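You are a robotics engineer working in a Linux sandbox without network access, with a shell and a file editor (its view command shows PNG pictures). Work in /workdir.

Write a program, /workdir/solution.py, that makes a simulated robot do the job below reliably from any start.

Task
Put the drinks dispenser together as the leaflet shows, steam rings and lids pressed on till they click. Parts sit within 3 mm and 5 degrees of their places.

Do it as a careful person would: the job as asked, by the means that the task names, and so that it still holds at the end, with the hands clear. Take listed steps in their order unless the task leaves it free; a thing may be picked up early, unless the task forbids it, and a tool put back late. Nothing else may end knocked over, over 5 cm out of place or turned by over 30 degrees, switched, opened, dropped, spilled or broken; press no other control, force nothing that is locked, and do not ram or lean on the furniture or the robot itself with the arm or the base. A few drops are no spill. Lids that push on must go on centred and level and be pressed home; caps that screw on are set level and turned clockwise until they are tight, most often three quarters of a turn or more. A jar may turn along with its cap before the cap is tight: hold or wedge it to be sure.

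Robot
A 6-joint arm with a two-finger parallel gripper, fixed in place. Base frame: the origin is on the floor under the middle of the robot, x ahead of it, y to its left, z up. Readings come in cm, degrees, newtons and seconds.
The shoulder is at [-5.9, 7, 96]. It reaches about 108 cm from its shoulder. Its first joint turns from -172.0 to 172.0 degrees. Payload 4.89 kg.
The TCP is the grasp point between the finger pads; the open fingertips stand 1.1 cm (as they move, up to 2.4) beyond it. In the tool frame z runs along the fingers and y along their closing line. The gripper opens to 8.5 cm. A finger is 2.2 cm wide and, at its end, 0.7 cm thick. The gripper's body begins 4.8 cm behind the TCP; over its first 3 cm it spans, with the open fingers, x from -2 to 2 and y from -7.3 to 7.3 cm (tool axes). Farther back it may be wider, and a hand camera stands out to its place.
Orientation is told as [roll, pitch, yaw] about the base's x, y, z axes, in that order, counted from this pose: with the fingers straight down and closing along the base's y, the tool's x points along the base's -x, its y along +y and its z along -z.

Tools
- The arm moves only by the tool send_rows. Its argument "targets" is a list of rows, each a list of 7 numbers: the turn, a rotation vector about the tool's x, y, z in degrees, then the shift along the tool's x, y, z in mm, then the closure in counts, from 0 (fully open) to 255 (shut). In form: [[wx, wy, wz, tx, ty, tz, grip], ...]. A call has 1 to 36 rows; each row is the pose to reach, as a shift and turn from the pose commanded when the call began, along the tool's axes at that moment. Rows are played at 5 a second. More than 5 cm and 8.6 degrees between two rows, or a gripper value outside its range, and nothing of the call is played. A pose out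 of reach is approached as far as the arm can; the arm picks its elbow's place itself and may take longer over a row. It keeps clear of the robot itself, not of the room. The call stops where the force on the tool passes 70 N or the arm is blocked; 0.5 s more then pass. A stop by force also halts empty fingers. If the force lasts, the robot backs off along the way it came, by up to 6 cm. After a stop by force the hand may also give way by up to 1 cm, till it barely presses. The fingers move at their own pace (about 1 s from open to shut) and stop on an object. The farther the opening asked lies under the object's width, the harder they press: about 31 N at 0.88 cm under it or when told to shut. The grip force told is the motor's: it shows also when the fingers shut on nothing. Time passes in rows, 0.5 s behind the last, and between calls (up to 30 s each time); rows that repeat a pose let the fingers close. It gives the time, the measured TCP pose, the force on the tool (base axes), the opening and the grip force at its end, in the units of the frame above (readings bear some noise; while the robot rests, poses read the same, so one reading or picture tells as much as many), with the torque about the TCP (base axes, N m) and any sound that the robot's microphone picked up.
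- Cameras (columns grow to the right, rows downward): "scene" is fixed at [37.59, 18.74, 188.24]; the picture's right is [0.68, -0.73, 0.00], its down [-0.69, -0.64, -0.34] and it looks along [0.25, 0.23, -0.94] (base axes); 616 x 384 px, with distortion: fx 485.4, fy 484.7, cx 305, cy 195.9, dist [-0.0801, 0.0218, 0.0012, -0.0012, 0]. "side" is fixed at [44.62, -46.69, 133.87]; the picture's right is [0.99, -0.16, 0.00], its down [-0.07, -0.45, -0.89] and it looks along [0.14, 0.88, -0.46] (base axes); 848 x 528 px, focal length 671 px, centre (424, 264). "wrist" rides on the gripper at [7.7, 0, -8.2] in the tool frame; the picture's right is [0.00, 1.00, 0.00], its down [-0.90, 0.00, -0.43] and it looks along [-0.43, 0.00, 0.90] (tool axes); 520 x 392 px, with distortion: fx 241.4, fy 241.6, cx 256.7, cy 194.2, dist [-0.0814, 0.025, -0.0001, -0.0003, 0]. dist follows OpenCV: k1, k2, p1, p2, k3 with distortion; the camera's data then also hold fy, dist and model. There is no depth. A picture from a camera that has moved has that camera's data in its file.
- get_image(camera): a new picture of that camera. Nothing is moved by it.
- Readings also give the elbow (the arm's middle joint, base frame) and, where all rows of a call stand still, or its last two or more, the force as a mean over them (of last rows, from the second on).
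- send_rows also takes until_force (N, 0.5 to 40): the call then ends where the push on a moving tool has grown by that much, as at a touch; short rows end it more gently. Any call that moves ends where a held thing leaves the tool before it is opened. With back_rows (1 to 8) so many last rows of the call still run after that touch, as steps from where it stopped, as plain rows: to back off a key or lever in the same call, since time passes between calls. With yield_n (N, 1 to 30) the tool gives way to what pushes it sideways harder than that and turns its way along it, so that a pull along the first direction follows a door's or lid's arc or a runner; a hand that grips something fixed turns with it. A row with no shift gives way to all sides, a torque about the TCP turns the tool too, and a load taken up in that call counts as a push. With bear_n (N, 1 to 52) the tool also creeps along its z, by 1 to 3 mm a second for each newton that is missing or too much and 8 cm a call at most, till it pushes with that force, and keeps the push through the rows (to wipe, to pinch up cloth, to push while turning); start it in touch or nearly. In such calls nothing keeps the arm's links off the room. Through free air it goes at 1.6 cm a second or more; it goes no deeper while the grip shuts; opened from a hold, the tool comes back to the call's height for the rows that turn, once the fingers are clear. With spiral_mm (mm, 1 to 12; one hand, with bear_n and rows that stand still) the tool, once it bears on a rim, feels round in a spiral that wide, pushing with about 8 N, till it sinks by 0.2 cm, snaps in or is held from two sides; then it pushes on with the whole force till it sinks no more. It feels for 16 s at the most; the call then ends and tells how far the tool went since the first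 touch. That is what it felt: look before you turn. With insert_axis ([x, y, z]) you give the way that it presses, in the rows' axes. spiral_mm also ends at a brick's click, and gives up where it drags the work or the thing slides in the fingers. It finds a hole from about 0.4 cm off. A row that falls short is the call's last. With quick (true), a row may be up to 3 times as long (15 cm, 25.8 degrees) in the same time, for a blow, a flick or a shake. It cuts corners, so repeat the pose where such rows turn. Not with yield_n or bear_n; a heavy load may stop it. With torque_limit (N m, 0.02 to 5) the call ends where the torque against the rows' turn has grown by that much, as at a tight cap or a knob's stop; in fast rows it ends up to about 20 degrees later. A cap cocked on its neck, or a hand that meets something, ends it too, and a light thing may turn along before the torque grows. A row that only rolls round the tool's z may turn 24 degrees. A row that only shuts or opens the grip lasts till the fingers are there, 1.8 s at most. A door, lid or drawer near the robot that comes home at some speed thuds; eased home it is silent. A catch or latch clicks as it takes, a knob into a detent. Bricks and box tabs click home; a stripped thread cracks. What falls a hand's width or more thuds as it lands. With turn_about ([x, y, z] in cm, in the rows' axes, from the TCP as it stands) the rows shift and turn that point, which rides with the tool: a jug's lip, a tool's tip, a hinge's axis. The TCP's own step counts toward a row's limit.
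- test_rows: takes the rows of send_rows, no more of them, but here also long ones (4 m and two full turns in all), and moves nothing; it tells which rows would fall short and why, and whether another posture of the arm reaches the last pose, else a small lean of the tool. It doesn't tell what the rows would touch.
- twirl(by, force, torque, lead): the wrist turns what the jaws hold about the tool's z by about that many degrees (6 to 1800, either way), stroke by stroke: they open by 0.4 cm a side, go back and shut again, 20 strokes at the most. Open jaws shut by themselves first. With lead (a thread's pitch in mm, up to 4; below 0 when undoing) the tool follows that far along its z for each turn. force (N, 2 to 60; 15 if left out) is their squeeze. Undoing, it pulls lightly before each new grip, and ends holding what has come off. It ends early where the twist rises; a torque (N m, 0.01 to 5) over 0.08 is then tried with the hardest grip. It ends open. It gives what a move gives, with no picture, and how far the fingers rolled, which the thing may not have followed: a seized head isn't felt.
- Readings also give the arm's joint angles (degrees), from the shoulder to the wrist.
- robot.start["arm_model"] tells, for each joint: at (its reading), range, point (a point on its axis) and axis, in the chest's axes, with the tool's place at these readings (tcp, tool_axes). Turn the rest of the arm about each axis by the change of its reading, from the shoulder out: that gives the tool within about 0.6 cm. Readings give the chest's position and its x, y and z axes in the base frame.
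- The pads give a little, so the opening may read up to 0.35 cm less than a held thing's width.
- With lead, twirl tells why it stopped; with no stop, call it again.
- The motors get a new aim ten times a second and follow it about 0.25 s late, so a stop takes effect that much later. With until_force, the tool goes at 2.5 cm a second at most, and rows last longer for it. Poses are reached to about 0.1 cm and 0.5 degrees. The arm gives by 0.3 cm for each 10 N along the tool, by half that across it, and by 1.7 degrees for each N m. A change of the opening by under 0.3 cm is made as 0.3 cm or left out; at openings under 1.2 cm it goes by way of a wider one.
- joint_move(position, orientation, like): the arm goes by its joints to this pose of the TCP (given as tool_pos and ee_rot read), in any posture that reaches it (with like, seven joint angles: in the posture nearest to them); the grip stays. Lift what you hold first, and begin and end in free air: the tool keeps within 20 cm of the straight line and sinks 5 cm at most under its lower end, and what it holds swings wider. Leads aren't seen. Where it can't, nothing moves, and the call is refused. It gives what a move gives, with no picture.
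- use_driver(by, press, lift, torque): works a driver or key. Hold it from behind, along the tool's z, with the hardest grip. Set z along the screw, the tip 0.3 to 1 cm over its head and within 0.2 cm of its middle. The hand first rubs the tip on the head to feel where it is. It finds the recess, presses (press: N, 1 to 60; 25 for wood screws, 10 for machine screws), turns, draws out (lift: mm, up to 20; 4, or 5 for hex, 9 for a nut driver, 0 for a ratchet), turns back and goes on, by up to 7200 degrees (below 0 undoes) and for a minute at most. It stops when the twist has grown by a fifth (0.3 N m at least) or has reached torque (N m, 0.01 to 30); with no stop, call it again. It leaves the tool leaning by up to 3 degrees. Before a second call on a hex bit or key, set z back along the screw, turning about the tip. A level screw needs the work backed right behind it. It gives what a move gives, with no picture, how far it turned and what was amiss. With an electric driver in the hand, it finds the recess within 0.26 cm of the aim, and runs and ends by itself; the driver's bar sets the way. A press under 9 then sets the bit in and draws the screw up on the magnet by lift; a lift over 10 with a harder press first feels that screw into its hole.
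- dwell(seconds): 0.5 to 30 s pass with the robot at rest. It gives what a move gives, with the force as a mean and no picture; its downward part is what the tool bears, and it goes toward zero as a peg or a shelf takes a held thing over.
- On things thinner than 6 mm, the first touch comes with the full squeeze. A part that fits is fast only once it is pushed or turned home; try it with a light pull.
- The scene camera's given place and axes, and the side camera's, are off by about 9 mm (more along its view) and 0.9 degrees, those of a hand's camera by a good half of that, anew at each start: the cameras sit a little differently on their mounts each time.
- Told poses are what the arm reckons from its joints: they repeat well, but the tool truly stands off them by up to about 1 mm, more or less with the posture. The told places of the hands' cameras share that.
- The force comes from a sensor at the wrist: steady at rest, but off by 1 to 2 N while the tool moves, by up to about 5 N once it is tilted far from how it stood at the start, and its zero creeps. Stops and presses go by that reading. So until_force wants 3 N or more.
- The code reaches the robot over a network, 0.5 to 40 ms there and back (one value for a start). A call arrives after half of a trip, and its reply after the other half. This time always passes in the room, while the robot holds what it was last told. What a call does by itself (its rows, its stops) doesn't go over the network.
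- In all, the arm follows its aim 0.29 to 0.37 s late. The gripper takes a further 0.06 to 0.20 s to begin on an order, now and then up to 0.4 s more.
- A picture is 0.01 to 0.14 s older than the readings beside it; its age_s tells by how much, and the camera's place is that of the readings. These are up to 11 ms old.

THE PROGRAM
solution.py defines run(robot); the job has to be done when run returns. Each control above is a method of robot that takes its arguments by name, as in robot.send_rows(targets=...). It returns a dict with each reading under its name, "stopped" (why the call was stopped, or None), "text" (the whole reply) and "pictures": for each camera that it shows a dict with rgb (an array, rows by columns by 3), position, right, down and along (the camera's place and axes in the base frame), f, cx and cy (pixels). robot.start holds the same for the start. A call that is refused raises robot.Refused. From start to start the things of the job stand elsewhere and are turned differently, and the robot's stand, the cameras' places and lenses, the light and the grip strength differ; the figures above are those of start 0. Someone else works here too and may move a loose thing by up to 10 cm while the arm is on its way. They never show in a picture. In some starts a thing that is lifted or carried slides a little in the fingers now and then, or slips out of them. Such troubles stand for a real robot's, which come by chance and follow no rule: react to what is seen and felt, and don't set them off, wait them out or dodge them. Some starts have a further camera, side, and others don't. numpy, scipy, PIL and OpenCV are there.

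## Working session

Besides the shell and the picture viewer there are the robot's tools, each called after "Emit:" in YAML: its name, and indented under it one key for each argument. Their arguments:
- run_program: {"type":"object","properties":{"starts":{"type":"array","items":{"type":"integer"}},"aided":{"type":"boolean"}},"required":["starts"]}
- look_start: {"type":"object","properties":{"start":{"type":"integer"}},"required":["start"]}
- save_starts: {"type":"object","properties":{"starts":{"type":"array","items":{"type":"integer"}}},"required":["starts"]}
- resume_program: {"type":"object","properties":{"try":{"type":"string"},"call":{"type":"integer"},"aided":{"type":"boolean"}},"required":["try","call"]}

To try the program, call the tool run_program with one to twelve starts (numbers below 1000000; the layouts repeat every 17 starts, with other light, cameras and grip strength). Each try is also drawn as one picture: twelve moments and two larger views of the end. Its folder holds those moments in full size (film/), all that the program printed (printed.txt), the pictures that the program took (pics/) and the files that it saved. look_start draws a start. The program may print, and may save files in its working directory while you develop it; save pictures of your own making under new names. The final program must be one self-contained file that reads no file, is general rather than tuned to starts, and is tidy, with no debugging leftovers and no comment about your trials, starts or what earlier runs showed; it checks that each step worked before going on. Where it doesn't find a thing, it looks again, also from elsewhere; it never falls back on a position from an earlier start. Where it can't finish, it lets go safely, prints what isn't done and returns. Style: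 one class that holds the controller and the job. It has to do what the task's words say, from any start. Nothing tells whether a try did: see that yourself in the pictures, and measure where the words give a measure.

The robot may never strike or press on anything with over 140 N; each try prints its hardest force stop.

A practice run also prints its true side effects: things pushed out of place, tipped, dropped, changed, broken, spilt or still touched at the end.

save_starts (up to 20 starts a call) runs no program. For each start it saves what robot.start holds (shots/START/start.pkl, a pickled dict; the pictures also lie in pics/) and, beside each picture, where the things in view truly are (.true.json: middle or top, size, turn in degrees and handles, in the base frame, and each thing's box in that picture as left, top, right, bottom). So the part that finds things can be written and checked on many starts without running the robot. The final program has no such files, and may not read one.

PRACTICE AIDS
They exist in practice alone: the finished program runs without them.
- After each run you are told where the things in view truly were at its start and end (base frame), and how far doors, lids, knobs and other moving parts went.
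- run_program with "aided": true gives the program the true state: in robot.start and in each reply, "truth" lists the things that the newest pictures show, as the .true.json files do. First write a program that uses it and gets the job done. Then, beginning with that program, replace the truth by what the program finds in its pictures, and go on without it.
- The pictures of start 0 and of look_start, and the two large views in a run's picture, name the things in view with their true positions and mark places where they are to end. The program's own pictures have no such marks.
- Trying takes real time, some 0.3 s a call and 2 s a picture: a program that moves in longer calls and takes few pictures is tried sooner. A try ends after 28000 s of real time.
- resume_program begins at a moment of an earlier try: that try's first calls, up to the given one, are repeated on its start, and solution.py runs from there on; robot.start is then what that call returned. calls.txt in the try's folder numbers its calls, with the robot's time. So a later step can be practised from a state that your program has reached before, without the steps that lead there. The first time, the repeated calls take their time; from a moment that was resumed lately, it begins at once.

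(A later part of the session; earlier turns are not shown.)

```bash
cd /workdir; cat src/c_vision.py
```

```text
# ---------------------------------------------------------------- pictures

COLOURS = ("table", "board", "grey", "white", "paper", "blue", "red", "orange", "brown", "green")
FLAVOURS = ("orange", "brown", "green")
WOOD = np.array([1, 0.84, 0.47])


def hues(light):
    hue, saturation, value = cv2.split(cv2.cvtColor(light.astype(np.float32), cv2.COLOR_RGB2HSV))
    return (hue + 40) % 360 - 40, saturation, value, saturation * value


def white_balance(views):
    """Gains that bring the table's wood to a fixed colour."""
    light = np.concatenate([view.light[view.clear][::7] for view in views])[None]
    hue, saturation, value, _ = hues(light)
    wood = (hue > 34) & (hue < 75) & (saturation > 0.35) & (value > 0.08)
    unclipped = light[wood & (value < 0.95)]
    return WOOD / np.median(unclipped / unclipped[:, :1], 0) / np.median(value[wood])


def excess_blur(views):
    """How much wider than one pixel the strongest edges are."""
    ratios = []
    for view in views:
        grey = view.light.mean(2)
        fine, coarse = (norm(np.dstack(np.gradient(image))) for image in (grey, cv2.GaussianBlur(grey, (0, 0), 1.5)))
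        strong = view.clear & (coarse > np.quantile(coarse[view.clear], 0.99))
        ratios.append((fine[strong] / coarse[strong]).mean())
    return np.sqrt(np.clip(1.5 ** 2 / max(np.median(ratios) ** 2 - 1, 0.1) - 1, 0.02, 2))


def sharpen(view, blur):
    blurred = view.light
    for _ in range(5):
        view.light = view.light + cv2.GaussianBlur(blurred - cv2.GaussianBlur(view.light, (0, 0), blur), (0, 0), 0.6 * blur)


def classify(view, gains):
    """Marks each pixel with one bit for each colour that it may have."""
    hue, saturation, value, chroma = hues(cv2.GaussianBlur(view.light, (0, 0), 0.5) * gains)

    def tinted(low, high, least):
        return (hue > low) & (hue <= high) & (saturation > least)

    grey, vivid = saturation < 0.36, (chroma > 0.44) | ((saturation > 0.955) & (chroma > 0.08))
    masks = (tinted(37, 65, 0.3), tinted(24, 37, 0.3) & ~vivid | tinted(28, 37, 0.3), grey, grey & (value > 0.1),
             (saturation < 0.25) & (value > 0.3), tinted(200, 245, 0.42), tinted(-15, 7, 0.7) & (chroma > 0.03),
             tinted(7, 26, 0.4) & vivid, tinted(4, 21, 0.2) & ~vivid, tinted(85, 175, 0.25))
    view.colours = sum(mask.astype(np.uint16) << bit for bit, mask in enumerate(masks))


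def has_colour(view, pixels, *names):
    return pick(view.colours, pixels) & sum(1 << COLOURS.index(name) for name in names) > 0


def project(view, points):
    """Pixels of points in the base frame; those outside the lens's field go far off the picture."""
    local = (points - view.pose[:3, 3]) @ view.pose[:3, :3]
    depth = np.maximum(local[..., 2], 1e-3)
    x, y = local[..., 0] / depth, local[..., 1] / depth
    square = x * x + y * y
    k1, k2, p1, p2 = view.distortion[:4]
    gain = 1 + square * (k1 + square * k2)
    bent = np.stack([x * gain + 2 * p1 * x * y + p2 * (square + 2 * x * x),
                     y * gain + 2 * p2 * x * y + p1 * (square + 2 * y * y)], -1)
    return np.where((square < 2.6)[..., None], bent * view.focal + view.centre, -1000)


def make_view(picture, opening, correction):
    """A wrist picture with its lens, its corrected pose and the mask of what the hand leaves clear."""
    axes = Rotation.from_matrix(np.transpose([picture[k] for k in ("right", "down", "along")])).as_matrix()
    rgb = np.asarray(picture["rgb"], np.float32)
    view = SimpleNamespace(rgb=rgb, light=cv2.GaussianBlur((rgb / 255) ** 2.2, (0, 0), 0.5),
                           focal=np.array([picture["f"], picture.get("fy", picture["f"])]),
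                           centre=np.array([picture["cx"], picture["cy"]]), distortion=picture.get("dist", [0] * 4),
                           told=frame(axes, picture["position"]), pose=CAMERA_MOUNT @ correction)
    clear = np.zeros(rgb.shape[:2], np.uint8)
    clear[4:-4, 4:-4] = 1
    balls = hand_balls(opening)
    depths = (balls[:, :3] - view.pose[:3, 3]) @ view.pose[:3, 2]
    for pixel, size in zip(project(view, balls[:, :3]), view.focal[0] * (balls[:, 3] + 0.15) / np.maximum(depths, 1)):
        cv2.circle(clear, tuple(pixel.astype(int).tolist()), int(size), 0, -1)
    view.clear, view.pose = clear > 0, view.told @ correction
    return view


def pick(image, pixels):
    column, row = np.moveaxis(np.clip(np.rint(pixels), 0, np.array(image.shape[1::-1]) - 1).astype(int), -1, 0)
    return image[row, column]


def hidden(view, points, things, slack=0.1):
    """Which points are covered by the things."""
    eye = view.pose[:3, 3]
    rays = points - eye
    rays = rays * (1 - slack / norm(rays))[:, None]
    covered = np.zeros(len(points), bool)
    for thing in things:
        axes = thing.pose[:3, :3]
        covered |= blocks(thing.shape, (eye - thing.pose[:3, 3]) @ axes, rays @ axes)
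    return covered


def outline(shape, eye):
    """The shape's edges and the limbs of its round faces as seen from the eye, in its own frame."""
    found = [shape.edges]
    for (r0, z0), (r1, z1) in zip(shape.profile, shape.profile[1:]):
        if z1 > z0:
            cosine = (r0 + (r1 - r0) / (z1 - z0) * (eye[2] - z0)) / max(norm(eye[:2]), 1e-6)
            for side in SIDES if abs(cosine) < 1 else ():
                out = bearing(np.degrees(np.arctan2(eye[1], eye[0]) + side * np.arccos(cosine)))
                found.append(along_line(r0 * out + z0 * Z, r1 * out + z1 * Z, 0.7 * shape.step))
    return np.concatenate(found)


def match_edges(view, thing, others, reach):
    """Looks for the thing's visible edges within reach (pixels) of where its pose puts them.

    Gives the edges' points, their normals in the picture, the offsets to the steps found and their strengths.
    """
    edges = outline(thing.shape, moved(inverse(thing.pose), view.pose[None, :3, 3])[0])
    points, ways = moved(thing.pose, edges[:, 0]), edges[:, 1] @ thing.pose[:3, :3].T
    pixels = project(view, points)
    seen = pick(view.clear, pixels) & (abs((ways * unit(points - view.pose[:3, 3])).sum(1)) < 0.97)
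    seen[seen] = ~hidden(view, points[seen], [thing] + others)
    points, ways, pixels = points[seen], ways[seen], pixels[seen]
    if not len(points):
        return points, pixels, np.zeros(0), np.zeros(0)
    tangents = unit(project(view, points + 0.02 * ways) - pixels)
    normals = tangents[:, ::-1] * (1, -1)
    offsets = np.arange(-reach - 1, reach + 1.1, 0.5)
    strips = (pixels[:, None] + normals[:, None] * offsets[:, None]).astype(np.float32)
    light = sum(cv2.remap(view.light, strips + np.float32(s * tangents[:, None]), None, cv2.INTER_CUBIC)
                for s in (-1, 0, 1)) / 3
    steps = norm(light[:, 2:] - light[:, :-2])
    before, here, after = steps[:, :-2], steps[:, 1:-1], steps[:, 2:]
    contrast = here / (norm(light[:, 2:-2]) + 0.01) ** 0.7 * (here >= before) * (here > after)
    offsets = offsets[2:-2]
    best = np.arange(len(points)), (np.sqrt(contrast) * np.exp(-(offsets / reach) ** 2)).argmax(1)
    fine = 0.25 * (before[best] - after[best]) / np.minimum(before[best] - 2 * here[best] + after[best], -1e-9)
    return points, normals, (offsets[best[1]] + fine) * (contrast[best] > 0), np.clip(contrast[best] / 0.12 - 0.2, 0, 1)


def edge_equations(view, thing, others, reach):
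    """Linear equations for a small move of the thing (about its middle, base axes) and of the camera (its own axes).

    Each row is six terms for the thing, six for the camera, the offset in pixels and the edge's weight.
    """
    points, normals, offsets, weights = match_edges(view, thing, others, reach)
    local = (points - view.pose[:3, 3]) @ view.pose[:3, :3]
    slope = view.focal[0] / local[:, 2:] * np.column_stack([normals, -(normals * local[:, :2]).sum(1) / local[:, 2]])
    pull = slope @ view.pose[:3, :3].T
    return np.column_stack([pull, np.cross(points - middle(thing), pull), -slope, -np.cross(local, slope), offsets, weights])


def solve(terms, offsets, weights, reach, stiffness, drift):
    """The robust least-squares step, with a spring that pulls back the drift so far."""
    step = np.zeros(terms.shape[1])
    for _ in range(5):
        trust = 0.3 * weights / (1 + ((terms @ step - offsets) / (0.3 * reach)) ** 2) / reach
        step = np.linalg.solve(terms.T @ (terms * trust[:, None]) + stiffness, terms.T @ (trust * offsets) - stiffness @ drift)
    return step


def middle(thing):
    return thing.pose[:3, :3] @ thing.shape.middle + thing.pose[:3, 3]


def put(thing, pose):
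    return SimpleNamespace(**{**vars(thing), "pose": pose})


def nudged(thing, step):
    return put(thing, shift(middle(thing)) @ twist(step) @ shift(-middle(thing)) @ thing.pose)


def springs(spread, axes=np.eye(3)):
    """The stiffness for these spreads (cm, then degrees) along and about the axes."""
    both = np.kron(np.eye(2), axes)
    return both @ np.diag(np.concatenate([spread[:3], np.radians(spread[3:])]) ** -2.0) @ both.T


def in_front(view, thing, others):
    """Those of the others that may cover the thing in this view."""
    rays = np.array([middle(t) for t in [thing] + others]) - view.pose[:3, 3]
    sizes = np.degrees(np.arcsin(np.minimum(np.array([t.shape.radius + 0.5 for t in [thing] + others]) / norm(rays), 1)))
    return [t for t, near in zip(others, angle_between(rays[1:], rays[0]) < sizes[0] + sizes[1:]) if near]


def fit(thing, views, others, stiffness, reaches=(5, 3, 2, 1.5, 1.5)):
    """The thing, moved until its edges lie on those in the pictures."""
    covers = [in_front(view, thing, others) for view in views]
    drift = np.zeros(6)
    for reach in reaches:
        rows = np.concatenate([edge_equations(view, thing, cover, reach) for view, cover in zip(views, covers)])
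        step = solve(rows[:, :6], rows[:, 12], rows[:, 13], reach, stiffness, drift)
        thing, drift = nudged(thing, step), drift + step
    return thing


def calibrate(body, views, correction):
    """Fits the body and the camera's place on the hand together. Gives both, and corrects the views."""
    stiffness = np.diag(np.concatenate([np.diag(springs((5, 5, 5, 0.02, 0.02, 20))), np.diag(springs((1, 1, 1, 1, 1, 1)))]))
    for reach in (14, 14, 10, 10, 7, 7, 5, 4, 3, 2, 1.5, 1.5):
        rows = np.concatenate([edge_equations(view, body, [], reach) for view in views])
        step = solve(rows[:, :12], rows[:, 12], rows[:, 13], reach, stiffness, np.concatenate([np.zeros(6), untwist(correction)]))
        body, correction = nudged(body, step[:6]), correction @ twist(step[6:])
        for view in views:
            view.pose = view.told @ correction
    return body, correction


def sightings(view, points, colour, things):
    """Which points are in sight and show the colour, and which are in sight."""
    pixels = project(view, points)
    seen = pick(view.clear, pixels)
    seen[seen] = ~hidden(view, points[seen], things)
    return seen & has_colour(view, pixels, *colour.split()), seen


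def judge(thing, views, others, reach=1.5):
    """Notes how well the pictures bear the thing out: its match (0 to 1) and the weight of its evidence."""
    good = edges = coloured = spots = 0
    skin = moved(thing.pose, thing.shape.skin)
    for view in views:
        cover = in_front(view, thing, others)
        _, _, offsets, weights = match_edges(view, thing, cover, reach)
        good, edges = good + (weights * np.exp(-(offsets / (0.6 * reach)) ** 2)).sum(), edges + len(weights)
        yes, seen = sightings(view, skin, thing.colour, [thing] + cover)
        coloured, spots = coloured + yes.sum(), spots + seen.sum()
    thing.match = good / (edges + 10) * min(1, 0.35 + coloured / (spots + 3))
    thing.evidence = (thing.match - 0.25) * edges ** 0.5
    return thing


def better(expected, other):
    """The thing as expected, unless the other matches clearly better."""
    return other if other.match > expected.match + 0.08 else expected


# ---------------------------------------------------------------- finding things

SURE, LIKELY = 0.52, 0.3


def inset(table, points):
    """How far points lie inside the table's edge."""
    return -(points[..., :2] @ table.sides[:, :2].T + table.sides[:, 2]).max(-1)


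def support(table, points):
    """The height of the table or board under each point."""
    level = np.full(points.shape[:-1], table.level)
    for board in table.boards:
        level += (abs(moved(inverse(board.pose), points)[..., :2]) < BOARD.bounds[1, :2]).all(-1)
    return level


def testimony(view, points, colour, things, table):
    """The weights for and against the colour at each point. Grey says little in front of what is grey itself."""
    yes, seen = sightings(view, points, colour, things)
    against, weights = seen & ~yes, yes.astype(float)
    if table and colour in ("grey", "white"):
        eye = view.pose[:3, 3]
        ground = eye + (points[yes] - eye) * ((eye[2] - table.level) / np.maximum(eye[2] - points[yes, 2:], 1))
        weights[yes] = np.where((inset(table, ground) < 0.5) | hidden(view, ground, things), 0.1, 1)
    return weights, against


def votes(views, points, colour, things, table=None):
    """For each point, the share of the views with a sight of it that show the colour there."""
    yes, no = np.sum([testimony(view, points.reshape(-1, 3), colour, things, table) for view in views], 0)
    return (yes / (yes + no + 0.5)).reshape(points.shape[:-1])


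def sheet_of(low, high, height, step):
    """A level lattice with two index axes."""
    points = lattice((*low, height), (*high, height), step)
    return points.reshape(len(np.unique(points[:, 0])), -1, 3)


def find_body(views, low, high):
    """The body, found by the row of coloured patches on its dark top."""
    grid = np.stack([sheet_of(low[:2], high[:2], z, 1.2) for z in np.arange(low[2], high[2], 1.5)])
    green = ndimage.gaussian_filter(votes(views, grid, "green", []), 0.7)
    peaks = (green == ndimage.maximum_filter(green, 3)) & (green > 0.1)
    patches = np.array([(x, SEAT_Y, TOP_Z) for x in LANES])
    dark = np.concatenate([lattice((-11.7, y, z), (11.7, y, z), 3.9) for y, z in
                           ((7.2, TOP_Z), (0.5, TOP_Z), (-3, SHELF_Z), (-7, SHELF_Z))])
    found = []
    for place in grid[peaks][np.argsort(-green[peaks])[:12]]:
        poses = np.concatenate([shift(place) @ turn(Z, np.arange(0, 360, 3)) @ shift(-patch) for patch in patches])
        merit = (votes(views, moved(poses, patches), " ".join(FLAVOURS), []).mean(1)
                 * votes(views, moved(poses, dark), "grey", []).mean(1) ** 3)
        found.append((merit.max(), poses[merit.argmax()]))
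    bodies = []
    for _, pose in sorted(found, key=lambda f: -f[0])[:3]:
        for body in (pose, pose @ shift(patches[1]) @ turn(Z, 180) @ shift(-patches[1])):
            body = SimpleNamespace(shape=BODY, colour="grey", pose=body)
            body = fit(body, views, [], springs((3, 3, 3, 0.02, 0.02, 10)), (12, 9, 7, 5, 4, 3))
            bodies.append(judge(body, views, [], 4))
    return max(bodies, key=lambda body: body.match, default=None)


def find_table(views, body):
    """The convex polygon round all the wood that lies at the level of the body's foot."""
    grid = sheet_of(body.pose[:2, 3] - 90, body.pose[:2, 3] + 90, body.pose[2, 3], 0.8)
    wood = ndimage.binary_opening(votes(views, grid, "table board", [body]) > 0.7)
    labels, _ = ndimage.label(ndimage.binary_dilation(wood, iterations=3))
    points = grid[wood & (np.bincount(labels[wood], minlength=labels.max() + 1) > 400)[labels]][:, :2]
    return SimpleNamespace(level=body.pose[2, 3], sides=ConvexHull(points).equations, low=points.min(0), high=points.max(0),
                           boards=[])


def best_views(views, place, things, count):
    """The nearest views with a free sight of the place."""
    around = place + lattice((-2, -2, 0), (2, 2, 0), 1)
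    worth = [sightings(view, around, "grey", things)[1].mean() / norm(view.pose[:3, 3] - place) for view in views]
    return [views[i] for i in np.argsort(worth)[::-1][:count] if worth[i] > 0]


def blobs(shape, colour, views, things, table, grid):
    """Places on the grid where a thing of this colour and size may be, the likeliest first."""
    inside = (inset(table, grid) > 0) & (norm(grid[..., :2]) < 112 + shape.radius / 2)
    share = np.zeros(inside.shape)
    for thing in things:
        if thing.shape is LEAFLET:
            inside[inside] = distance(LEAFLET, moved(inverse(thing.pose), grid[inside])) > 2.5
    share[inside] = votes(views, grid[inside], colour, things, table)
    size = np.ptp(shape.bounds, axis=0)[:2].min() / norm(grid[0, 1] - grid[0, 0])
    share = ndimage.gaussian_filter(share, 0.22 * size)
    peaks = (share == ndimage.maximum_filter(share, int(0.7 * size))) & (share > 0.15)
    return grid[peaks][np.argsort(-share[peaks])]


def coverage(shape, poses, moves, screens):
    """For each pose and move, how much of the colour the shape's outline covers on the screens, less the rest."""
    merit = np.zeros((len(poses), len(moves)))
    centre = poses[0, :3, :3] @ shape.middle + poses[0, :3, 3]
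    for screen in screens:
        def cast(points):
            local = (points - screen.eye) @ screen.axes.T
            return local[..., :2] / local[..., 2:] * screen.scale

        half = int(1.2 * shape.radius / screen.step) + 2
        pieces = [np.int32(8 * (cast(moved(poses, piece)) - cast(centre) + half)) for piece in shape.pieces]
        for i in range(len(poses)):
            mask = np.zeros((2 * half + 1,) * 2, np.float32)
            for piece in pieces:
                cv2.fillConvexPoly(mask, cv2.convexHull(piece[i]), 1, shift=3)
            sums = cv2.matchTemplate(screen.weights, mask, cv2.TM_CCORR)
            merit[i] += pick(sums, cast(centre + moves) + len(sums) // 2)
    return merit


def stances(shape, colour, views, things, table, place, level):
    """The poses near the place whose outlines cover the colour best: upright first, then the likeliest others."""
    step, play = 0.7 * shape.step, 0.5 * shape.radius + 0.8
    half = int((1.2 * shape.radius + 1.6 * play) / step) + 4
    screens = []
    for view in views:
        eye, ahead = view.pose[:3, 3], unit(place - view.pose[:3, 3])
        right = unit(np.cross(view.pose[:3, 1], ahead))
        axes = np.array([right, np.cross(ahead, right), ahead])
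        rays = place - eye + step * lattice((-half, -half), (half, half), 1)[:, ::-1] @ axes[:2]
        yes, no = testimony(view, eye + rays * (eye[2] - place[2]) / np.maximum(-rays[:, 2:], 1), colour, things, table)
        screens.append(SimpleNamespace(eye=eye, axes=axes, step=step, scale=norm(place - eye) / step,
                                       weights=np.float32(yes - 0.8 * no).reshape(2 * half + 1, -1)))

    def best(tip):
        centre = np.array([*place[:2], level - moved(tip, shape.rim - shape.middle)[:, 2].min()])
        for yaws, span, gap in ((np.arange(0, 360, 15), play, 1.5 * step), (np.arange(-10, 11, 2), 4 * step, step)):
            turned = turn(Z, yaws) @ tip
            moves = lattice((-span, -span, 0), (span, span, 0), gap)
            merit = coverage(shape, shift(centre) @ turned @ shift(-shape.middle), moves, screens)
            yaw, move = np.unravel_index(merit.argmax(), merit.shape)
            tip, centre = turned[yaw], centre + moves[move]
        return merit.max(), shift(centre) @ tip @ shift(-shape.middle)

    yield best(shape.tips[0])
    yield from sorted(map(best, shape.tips[1:]), key=lambda found: -found[0])[:3]


def tilt(thing):
    return angle_between(thing.pose[:3, 2], Z)


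def aligned(pose, axis, towards):
    """The pose, turned about its origin by the least that brings an axis (base frame) to a new direction."""
    return frame(turn(unit(np.cross(axis, towards)), angle_between(axis, towards))[:3, :3] @ pose[:3, :3], pose[:3, 3])


def lowest(thing):
    return moved(thing.pose, thing.shape.rim)[:, 2].min()


def settle(thing, views, others, table):
    """Prefers the thing at rest on the table or a board, where the pictures allow that."""
    shape, up = thing.shape, thing.pose[2, :3]
    rests = np.array(shape.rests)[:, 2, :3]
    if shape.round:
        rests = np.column_stack([norm(rests[:, :2])[:, None] * unit(up[:2]), rests[:, 2]])
    rest = rests[np.argmax(rests @ up)]
    thing = judge(thing, views, others)
    thing.flat = False
    flat = put(thing, aligned(thing.pose @ shift(shape.middle), thing.pose[:3, :3] @ rest, Z) @ shift(-shape.middle))
    drop = support(table, middle(flat)[None])[0] - lowest(flat)
    if angle_between(rest, up) > 14 or abs(drop) > 0.7:
        return thing
    flat = fit(put(flat, shift(drop * Z) @ flat.pose), views, others, springs((1, 1, 0.005, 0.03, 0.03, 10)), (3, 2, 1.5, 1.5))
    flat = judge(flat, views, others)
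    flat.flat = True
    flat.evidence *= 1.5 if shape is PAN else 1.3 if rest[2] > 0.99 else 1.15
    return max(flat, thing, key=lambda t: t.evidence)


def overlap(thing, others, margin=0.0):
    """How deep the thing, grown by the margin, reaches into the others."""
    skin = moved(thing.pose, thing.shape.skin)
    return max([0] + [margin + 1.5 * (t.shape is LEAFLET) - distance(t.shape, moved(inverse(t.pose), skin)).min() for t in others
                      if norm(middle(t) - middle(thing)) < t.shape.radius + thing.shape.radius + margin])


def recognise(shape, colour, views, things, table, place, level):
    """The thing that best explains the pictures near the place."""
    views = best_views(views, place, things, 6 if shape.radius < 12 else 12)
    best = SimpleNamespace(shape=shape, colour=colour, pose=shift(place - shape.middle), views=views, match=0, evidence=-99,
                           flat=False)
    near = [t for t in things if any(in_front(view, best, [t]) for view in views)]
    reaches = [max(1, 1.6 * shape.step) * r for r in (4, 3)] + [3, 2, 2, 1.5]
    for merit, pose in stances(shape, colour, views, near, table, place, level) if views else ():
        for change in shape.alike if merit > 0 else ():
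            thing = fit(put(best, pose @ change), views, near, springs((1, 1, 0.6, 8, 8, 20)), reaches)
            best = max(best, settle(thing, views, near, table), key=lambda t: t.evidence)
        if best.match > SURE + 0.08:
            break
    return best


def search(shape, colour, views, things, table, low, high, count, level=None):
    """Up to so many such things between two corners, the best first: on the table and its boards, or at a level."""
    grid, height = sheet_of(low, high, 0, 1.5 * shape.step), moved(shape.tips[0], shape.middle[None])[0, 2]
    grid[..., 2] = height + (support(table, grid) if level is None else level)
    found = []
    for place in blobs(shape, colour, views, things, table, grid)[:count + 6]:
        sure = [t for t in found if t.match > SURE]
        if len(sure) >= count:
            break
        if all(norm(middle(t) - place) > 0.7 * shape.radius for t in sure):
            found.append(recognise(shape, colour, views, things + sure, table, place, place[2] - height))
    kept = []
    for thing in sorted(found, key=lambda t: -t.evidence):
        apart = all(norm(middle(t) - middle(thing)) > 0.9 * shape.radius for t in kept)
        if thing.match > LIKELY and apart and (shape is BOARD or overlap(thing, things) < 0.5):
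            kept.append(thing)
    return kept[:count]


def find_holders(views, boards, things):
    """The three holders for the nozzles, on whichever end of a board shows them."""
    rows = [[SimpleNamespace(shape=HOLDER, colour="table board", pose=board.pose @ turn(Z, yaw) @ shift(place))
             for place in HOLDER_PLACES] for board in boards for yaw in (0, 180)]
    for row in rows:
        for i, holder in enumerate(row):
            near = best_views(views, middle(holder), things, 5) or views[:1]
            row[i] = judge(fit(holder, near, things, springs((0.3, 0.3, 0.02, 0.1, 0.1, 1)), (3, 2, 1.5)), near, things)
    best = max(rows, key=lambda row: sum(holder.match for holder in row), default=[])
    return best if sum(holder.match for holder in best) > 1.1 else []
```

```bash
cd /workdir; cat src/d_planning.py
```

```text
# ---------------------------------------------------------------- the leaflet's steps

def lane_steps(shape, colours, y, z, depth, drop=0.0, press=False):
    """Three steps that lower a part into each lane: it enters this deep, and may be let drop the last bit."""
    return [Step(shape, colour, frame(place=[(x, y, z + depth + 2.5), (x, y, z + depth + 0.35), (x, y, z + drop)]),
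                 shift(x, y, z), press) for x, colour in zip(LANES, colours)]


def leaflet_steps(flavours):
    """The steps in order. A way and a home are poses of the part in the body's frame."""
    bay = shift(0, BAY_Y, FLOOR_Z)
    return ([Step(PAN, "grey", bay @ frame(place=[(0, -7, 2.2), (0, -1, 1.4), (0, -1, 0.05), (0, 0, 0.05)]), bay, False),
             Step(GRID, "grey", bay @ frame(place=[(0, -9.5, 3), (0, -2.1, 2.5), (0, -2.1, 1.4)]), bay @ shift(0, 0, 0.9), False)]
            + lane_steps(NOZZLE, ["red"] * 3, HOLE_Y, SHELF_Z - 2.2, 2.2, drop=0.6)
            + lane_steps(FUNNEL, ["white"] * 3, HOLE_Y, SHELF_Z, 1.0)
            + lane_steps(RING, ["blue"] * 3, HOLE_Y, SHELF_Z + 2.8, 0.6, press=True)
            + lane_steps(CANISTER, flavours, SEAT_Y, TOP_Z, 0.8)
            + lane_steps(STIRRER, ["white"] * 3, SEAT_Y, TOP_Z + 0.3, 6.3, drop=0.5)
            + lane_steps(LID, flavours, SEAT_Y, TOP_Z + 6, 0.6, press=True))


Step = namedtuple("Step", "shape colour way home press")
BASES = {GRID.name: PAN, FUNNEL.name: NOZZLE, RING.name: FUNNEL, STIRRER.name: CANISTER, LID.name: CANISTER}


# ---------------------------------------------------------------- grips

PICK_PLAY, RELEASE_PLAY = 1.1, 0.7
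BACK_OFF = 6.0
ROOMY = 2.5
ANY_TILT, SOME_TILT = range(-135, 136, 15), (0, 10, -10, 20, -20, 32, -32, 45, -45)


def give_grips(shape, spins, *kinds):
    """Notes the shape's grips: tool poses in its frame, by kind and by the spins that leave the shape the same.

    A kind is a width, frames whose y is the closing line, heights of the pads' lowest corner in those frames,
    tilts about the closing line, and a cost.
    """
    grips = []
    for width, seats, lows, tilts, cost in kinds:
        balls = hand_balls(width + 0.2)
        for seat, low, lean in product(seats, lows, tilts):
            aside, a = 0.55 * np.clip(lean / 35, -1, 1), np.radians(lean)
            height = low + 0.45 * max(np.cos(a), 0) + (1.1 - abs(aside)) * abs(np.sin(a))
            pose = seat @ shift(height * Z) @ turn(Y, lean) @ frame(FINGERS_DOWN) @ shift(aside, 0, 0.45 - fingertip(width))
            swept = moved(pose @ frame(place=np.outer((0, -1, -2, -4), Z)), balls[:, :3])
            if (distance(shape, swept.reshape(-1, 3)).reshape(4, -1) - balls[:, 3]).min() > 0.03:
                grips.append((pose, width, cost + 0.5 * lows.index(low) + abs(lean) / 90))
    poses, shape.widths, shape.costs = map(np.array, zip(*grips))
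    shape.spins = turn(Z, np.arange(spins) * 360 / spins)
    shape.grips = shape.spins @ poses[:, None]


def seats(headings, *places):
    return [shift(x, y, 0) @ turn(Z, yaw) for x, y in places or [(0, 0)] for yaw in headings]


def by_its_ends(length):
    return length, [shift(x, 0, length / 2) @ turn(X, 90) for x in (0, 0.5, -0.5)], (-0.45, -0.15), (0,), 2


give_grips(BODY, 1, (6.36, seats((90, 270), (0, SEAT_Y - 1.5)), (TOP_Z + 0.1,), SOME_TILT[:7], 0))
give_grips(PAN, 1, (3.5, seats((90, 270), (0, -5.9), (0, -5.0)), (0.2,), SOME_TILT, 0))
give_grips(GRID, 2, (5.6, seats([0], (8.6, 0)), (-0.55,), (50, 56, 62), 0), (5.6, seats([0], (-8.6, 0)), (-0.55,), (-50,), 3),
           (5.6, seats([0], (0, 0), (4, 0), (-4, 0)), (0.2,), SOME_TILT, 0.5))
give_grips(NOZZLE, 24, (2.8, seats([0]), (2.3, 1.9, 1.2), ANY_TILT, 0), (1.7, seats([0]), (0.3, -0.4, -1), ANY_TILT, 1),
           by_its_ends(3.2))
give_grips(FUNNEL, 24, (5.2, seats([0]), (2.0, 2.4), ANY_TILT, 0), (3.6, seats([0]), (-0.3, -1), ANY_TILT, 1), by_its_ends(3.4))
give_grips(RING, 24, (5.2, seats([0]), (0.65, 0.3), ANY_TILT, 0), by_its_ends(1.4))
give_grips(CANISTER, 1, (5.4, seats((90, 270), (0, 0), (0, 2), (0, -2)), (5.0, 3.0), ANY_TILT, 0),
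           (7.2, seats((0, 180)), (5.0, 3.0), ANY_TILT, 0.3))
give_grips(STIRRER, 24, (1.4, seats([0]), (4.2, 4.6, 3.4), ANY_TILT, 0), (3.8, seats([0]), (0.1,), ANY_TILT, 1.5))
give_grips(LID, 2, (1.0, seats([90]), (1.55,), SOME_TILT, 0), (3.5, seats([0]), (1.55,), SOME_TILT, 0.3),
           (5.4, seats([90]), (0.65,), ANY_TILT, 0.6), (7.2, seats([0]), (0.65,), ANY_TILT, 0.9))

# The open fingertips' leading corners on the grid's front slat, to push it home.
GRID_PUSH = SimpleNamespace(widths=np.full(4, 7.0), grips=np.array(
    [[shift(0, -2.8, 1.0) @ turn(X, lean) @ turn(Z, 90 * side) @ frame(FINGERS_DOWN) @ shift(1.1 * side, 0, -fingertip(7))
      for side in SIDES] for lean in (12, 20, 30, 40)]))


# ---------------------------------------------------------------- free space

def without(things, *left_out):
    return [thing for thing in things if not any(thing is other for other in left_out)]


def free_space(room, points, radii, things):
    """For each set of balls, its least gap from the table and the things; what is roomy isn't measured closely."""
    gap = points[..., 2] - radii - room.table.level
    radii = np.broadcast_to(radii, gap.shape)
    low, high = points.reshape(-1, 3).min(0, initial=np.inf), points.reshape(-1, 3).max(0, initial=-np.inf)
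    for thing in things:
        centre, reach = middle(thing), thing.shape.radius + ROOMY
        if gap.size and norm(centre - centre.clip(low, high)) < reach + radii.max():
            near = norm(points - centre) < reach + radii
            local, size = moved(inverse(thing.pose), points[near]), radii[near]
            found = box_distance(thing.shape.bounds[None], local)[:, 0] - size
            close = found < ROOMY
            found[close] = distance(thing.shape, local[close]) - size[close]
            gap[near] = np.minimum(gap[near], found)
    return gap.min(-1, initial=ROOMY)


def clearance(room, poses, opening, things, load=()):
    """For each tool pose, the least gap that hand, arm and load (points in the tool frame) leave."""
    balls = np.concatenate([hand_balls(opening), np.pad(np.reshape(load, (-1, 3)), ((0, 0), (0, 1)))])
    _, *joints = arm_frames(posture(poses, room.shoulder), room.shoulder)
    links = [a + share * (b - a) for a, b, count in zip(joints, joints[1:], (8, 3, 3)) for share in np.linspace(0, 1, count)]
    return np.minimum(free_space(room, moved(poses, balls[:, :3]), balls[:, 3], things),
                      free_space(room, np.stack(links, 1), 5.5, things))


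def awkwardness(room, poses):
    """A cost for each tool pose: infinite out of reach, and rising with lean and stretch."""
    q, lean = posture(poses, room.shoulder), angle_between(poses[..., :3, 2], -Z)
    cost = (lean / 35) ** 2 + 0.25 * np.maximum(stretch(q) - 76, 0) + 2 * np.maximum(abs(q[..., 5]) - 2.4, 0)
    return np.where(reachable(q) & (lean < 66), cost, np.inf)


def backing(pose):
    """The hand's poses as it draws back from a grip."""
    return np.stack([pose @ shift(0, 0, -back) for back in (0, 1, 2.5, BACK_OFF)])


def rising(pose):
    """The way straight down to a pose."""
    return frame(place=np.outer((4, 2, 0.8, 0), Z)) @ pose


def grip_costs(room, shape, way, play, fixed, loose):
    """The cost of each grip for leading a thing along a way of poses, with the hand coming or going at the last.

    Fixed things in the way rule a grip out. Loose ones make it dear, as they have to be put aside first.
    """
    held = line(*way, step=1.5)[:, None, None] @ shape.grips
    free = backing(held[-1])
    cost = np.max([awkwardness(room, poses) for poses in (held[0], held[-1], free[-1])], 0)
    for things, price in ((fixed, np.inf), (loose, 20)):
        gap = np.full(cost.shape, ROOMY)
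        for width in np.unique(shape.widths):
            for poses, opening in [(p, min(width + play, FULL_OPENING)) for p in free] + [(p, width) for p in held[::-1]]:
                left = np.isfinite(cost) & (gap > 0.05) & (shape.widths == width)[:, None]
                if left.any():
                    gap[left] = np.minimum(gap[left], clearance(room, poses[left], opening, things))
        cost = cost + np.where(gap > 0.05, 2 * np.maximum(0.7 - gap, 0) + 0.2 * (ROOMY - gap), price)
    return cost


def in_the_way(room, way, grip, opening, things, shape=None):
    """The things that the hand, or the shape that it leads, would touch along a way."""
    poses = line(*way, step=1.0)
    hand = np.concatenate([poses @ grip, backing(way[-1] @ grip)])
    swept = moved(poses, shape.rim[::3] + 0.5 * Z).reshape(1, -1, 3) if shape else np.zeros((1, 0, 3))
    floor = clearance(room, hand, opening, []).min()
    return [thing for thing in things if clearance(room, hand, opening, [thing]).min() < min(0.05, floor)
            or distance(thing.shape, moved(inverse(thing.pose), swept[0])).min(initial=np.inf) < 0.8]


# ---------------------------------------------------------------- moves

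def parking_places(room, shape, things, rests):
    """Poses at rest on free places that are easy to reach. The long parts go on the empty body."""
    if shape in (PAN, GRID):
        places = (shift(0, SEAT_Y, RAIL_Z) @ turn(Z, (0, 180)) if shape is PAN
                  else frame(place=[(3.7 * side, SEAT_Y, RAIL_Z - 0.52) for side in SIDES]))
        return [room.body.pose @ place for place in places for _ in rests]
    spots = lattice((*room.table.low, 0), (*room.table.high, 0), 2)
    spots = spots[(inset(room.table, spots) > 6) & (norm(spots[:, :2] - room.shoulder[:2]) < 95)]
    spots[:, 2] = support(room.table, spots)
    gap = inset(room.table, spots) - 2
    if any(thing.shape in (PAN, GRID) for thing in room.loose):
        gap = np.minimum(gap, box_distance(block(22, (-20, 0), 9)[None], moved(inverse(room.body.pose), spots))[:, 0] + 3)
    for thing in things:
        above = moved(inverse(thing.pose), spots + np.multiply.outer((0.5, 8, 16, 24), Z)[:, None])
        if thing.shape is BOARD:
            gap = np.minimum(gap, abs((abs(above[0, :, :2]) - BOARD.bounds[1, :2]).max(1)) + 1.5)
        else:
            gap = np.minimum(gap, box_distance(thing.shape.bounds[None], above)[..., 0].min(0) - 2 * (thing is room.body))
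    merit = np.minimum(gap, 8) - 0.25 * np.maximum(abs(norm(spots[:, :2] - room.shoulder[:2]) - 66) - 10, 0)
    merit[gap < 4.5] = -np.inf
    places, upright = [], [thing for thing in things if thing.shape is not BOARD]
    for _ in range(3):
        if not np.isfinite(merit.max(initial=-np.inf)):
            break
        spot = spots[merit.argmax()]
        merit[norm(spots - spot) < 10] = -np.inf
        for rest in rests:
            for yaw in [0] if shape.round and abs(rest[2, 2]) > 0.99 else range(0, 360, 45):
                pose = turn(Z, yaw) @ rest @ shift(-shape.middle * (1, shape is not CANISTER, 1))
                pose = shift(spot - moved(pose, shape.rim)[:, 2].min() * Z) @ pose
                rim = moved(pose, shape.rim)
                foot = rim[rim[:, 2] < spot[2] + 1.2]
                if ((support(room.table, spot + 1.2 * (foot - spot)) == spot[2]).all()
                        and overlap(SimpleNamespace(shape=shape, pose=pose), upright, 1.2) == 0):
                    places.append(pose)
    return places


def choose_move(room, part, way=None, barred=()):
    """The next move that brings the part nearer to the end of its way: straight there, or to a parking place.

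    Without a way the part is just put aside. Grips near the barred tool poses are shunned.
    """
    shape, fixed, loose = part.shape, without(room.fixed, part), without(room.loose, part)
    start = grip_costs(room, shape, rising(part.pose), PICK_PLAY, fixed, loose) + shape.costs[:, None]
    for pose in barred:
        apart = untwist((inverse(pose) @ part.pose @ shape.grips).reshape(-1, 4, 4)).reshape(*start.shape, 6)
        start[(norm(apart[..., :3]) < 1.5) & (norm(apart[..., 3:]) < 0.4)] += 4
    ways = [way]
    costs = [np.full(start.shape, np.inf) if way is None else grip_costs(room, shape, way, RELEASE_PLAY, fixed, loose)]
    totals = np.array([(start.min(1) + costs[0].min(1)).min()])
    for rests in (shape.rests[:1], shape.rests[1:]):
        if totals.min() > 9 and np.isfinite(start.min()):
            for place in parking_places(room, shape, fixed + loose, rests):
                ways.append(rising(place))
                costs.append(grip_costs(room, shape, ways[-1], PICK_PLAY, fixed + loose, []))
            best = np.array(costs).min(2)
            hops = (best[:, None] + best + shape.costs).min(2) + 5
            ahead = np.concatenate([[0], hops[1:, 0]])
            totals = (start.min(1) + best).min(1) + (0 if way is None else np.minimum(ahead, (hops + ahead).min(1)))
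            if np.isfinite(totals.min()):
                break
    if not np.isfinite(totals.min()):
        return None
    goal = totals.argmin()
    kind = (start.min(1) + costs[goal].min(1)).argmin()
    rolls = [posture(pose @ shape.grips[kind], room.shoulder)[:, 5] for pose in (part.pose, ways[goal][-1])]
    pairs = start[kind][:, None] + costs[goal][kind] + 0.1 * abs(rolls[0][:, None] - rolls[1])
    if shape is STIRRER and goal == 0:
        pairs += 3 * (np.subtract.outer(np.arange(24), np.arange(24)) % 6 > 0)
    first, last = np.unravel_index(pairs.argmin(), pairs.shape)
    grip, width, spin = shape.grips[kind, first], shape.widths[kind], shape.spins[last] @ inverse(shape.spins[first])
    blockers = (in_the_way(room, rising(part.pose), grip, width + PICK_PLAY, loose)
                + in_the_way(room, ways[goal] @ spin, grip, width + RELEASE_PLAY, loose, shape))
    return SimpleNamespace(grip=grip, width=width, spin=spin, way=ways[goal] @ spin, final=goal == 0, blockers=blockers,
                           cost=totals.min())


def working_cost(room, pose, steps):
    """How hard the hardest of the steps would be with the body at this pose."""
    fixed = without(room.fixed, room.body) + [put(room.body, pose)]
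    return max(grip_costs(room, step.shape, pose @ step.way, RELEASE_PLAY, fixed, []).min() for step in steps)


def body_move(room, steps):
    """A short drag that brings the body to where the arm can work on it, or None if there is no need or no way."""
    body, fixed = room.body, without(room.fixed, room.body)
    hardest = [steps[i] for i in (0, 1, 11, 13)]
    if working_cost(room, body.pose, hardest) < 9:
        return None
    moves = np.array([(*place, yaw) for place in lattice((-27, -27, 0), (27, 27, 0), 3) for yaw in range(-30, 31, 10)])
    poses = frame(place=moves[:, :3]) @ body.pose @ turn(Z, moves[:, 3])
    reach = norm(moved(poses, np.array([(0, -11, 0), (0, 4, 0)]))[..., :2] - room.shoulder[:2])
    foot, tried = along_box(block(12, 8.3, (0.7, 0.7)), 2)[:, 0], 0
    for pose in poses[np.argsort(np.maximum(abs(reach - 66) - 10, 0).sum(1) + 0.2 * norm(moves * (1, 1, 1, 0.2)))]:
        swept = moved(line(body.pose, pose, step=3), foot)
        gap = np.min([distance(t.shape, moved(inverse(t.pose), swept.reshape(-1, 3))) for t in fixed], 0).reshape(len(swept), -1)
        if gap.min() < min(0.8, gap[0].min() - 0.1) or inset(room.table, swept[-1]).min() < 3:
            continue
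        way, tried = np.array([body.pose, pose]), tried + 1
        costs = np.maximum(*(grip_costs(room, BODY, w, PICK_PLAY, fixed, []) for w in (way, way[::-1]))) + BODY.costs[:, None]
        if np.isfinite(costs.min()) and working_cost(room, pose, hardest) < 9:
            grip = BODY.grips[costs.argmin(), 0]
            return SimpleNamespace(grip=grip, width=BODY.widths[0], way=way,
                                   blockers=in_the_way(room, way, grip, FULL_OPENING, room.loose, BODY))
        if tried > 25:
            break
    return None


def route(room, start, end, opening, things, load=()):
    """The legs of a free way between two tool poses, as low as it may be, or None."""
    best, best_margin = None, -np.inf
    cruise = room.table.level + 12 if norm(end[:2, 3] - start[:2, 3]) > 6 else -np.inf
    for (leave, come), draw_in, rise in product(((0, 0), (5, 0), (0, 5), (5, 5)), (0, 14), (0, 4, 8, 13, 18, 24, 31, 39)):
        poses = np.array([start, start @ shift(0, 0, -leave), end @ shift(0, 0, -come), end])
        ends = posture(poses, room.shoulder)
        vias, heights = ends[1:3].copy(), poses[1:3, 2, 3]
        vias[:, 2] += np.maximum(max(heights.min(), cruise) + rise - heights, 0)
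        limit = np.sqrt(np.maximum(stretch(ends[[0, 3]]).clip(79) ** 2 - vias[:, 2] ** 2, 0))
        vias[:, 1] = np.minimum(np.maximum(vias[:, 1] - draw_in, np.minimum(vias[:, 1], 30)), limit)
        stops = np.concatenate([ends[:2], vias, ends[2:]])
        if stretch(stops[1:]).max() > max(FULL_STRETCH + 0.2, stretch(stops[0]) + 0.01):
            continue
        legs = [arm_frames(np.linspace(a, b, 100), room.shoulder)[0] for a, b in zip(stops, stops[1:]) if norm(a - b) > 1e-6]
        if not legs:
            return []
        path = np.concatenate(legs)
        travel = np.concatenate([[0], np.cumsum(np.dot((1, 0.15), gaps(path)))])
        kept = np.searchsorted(travel, np.linspace(0, travel[-1], int(travel[-1] / 1.2) + 2)).clip(0, len(path) - 1)
        gap, travel = clearance(room, path[kept], opening, things, load), travel[kept]
        needed = np.minimum(gap[0] + 0.15 * travel, gap[-1] + 0.15 * (travel[-1] - travel)).clip(None, ROOMY) - 0.3
        margin = (gap - needed).min()
        if margin >= 0:
            return legs
        if margin > best_margin and gap.min() > min(0.6, gap[0], gap[-1]) - 0.08:
            best, best_margin = legs, margin
    return best


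def viewpoints(room, start, place, away, count, things):
    """Free tool poses that look at the place from sides as different as may be, in a handy order."""
    azimuth, elevation = np.array(list(product(range(0, 360, 20), (82, 68, 54, 42)))).T
    level, up = bearing(azimuth), np.radians(elevation)[:, None]
    rays = np.cos(up) * level + np.sin(up) * Z
    ahead = -np.cos(up - 0.2) * level - np.sin(up - 0.2) * Z
    right = np.cross(Z, -level)
    poses = frame(np.stack([right, np.cross(ahead, right), ahead], -1), place + away * rays) @ inverse(CAMERA_MOUNT)
    cost = 0.3 * awkwardness(room, poses)
    cost[clearance(room, poses, FULL_OPENING, things) < 2] = np.inf
    around = place + lattice((-1.5, -1.5, 0), (1.5, 1.5, 0), 1.5)
    tall = [thing for thing in things if thing.shape in (BODY, LEAFLET, CANISTER) and norm(middle(thing) - place) > 3]
    for i in np.flatnonzero(np.isfinite(cost)):
        cost[i] += 4 * hidden(SimpleNamespace(pose=poses[i] @ CAMERA_MOUNT), around, tall).mean()
    rolls, roll, chosen = posture(poses, room.shoulder)[:, 5], posture(start, room.shoulder)[5], []
    apart = np.full(len(poses), 90.0)
    while len(chosen) < count and np.isfinite(cost.min()):
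        chosen.append(np.argmin(cost + np.maximum(45 - apart, 0) / 12 + abs(rolls - roll) / count))
        cost[chosen[-1]], apart = np.inf, np.minimum(apart, angle_between(rays, rays[chosen[-1]]))
    chosen.sort(key=lambda i: rolls[i])
    return poses[chosen[::-1] if chosen and abs(rolls[chosen[-1]] - roll) < abs(rolls[chosen[0]] - roll) else chosen]
```

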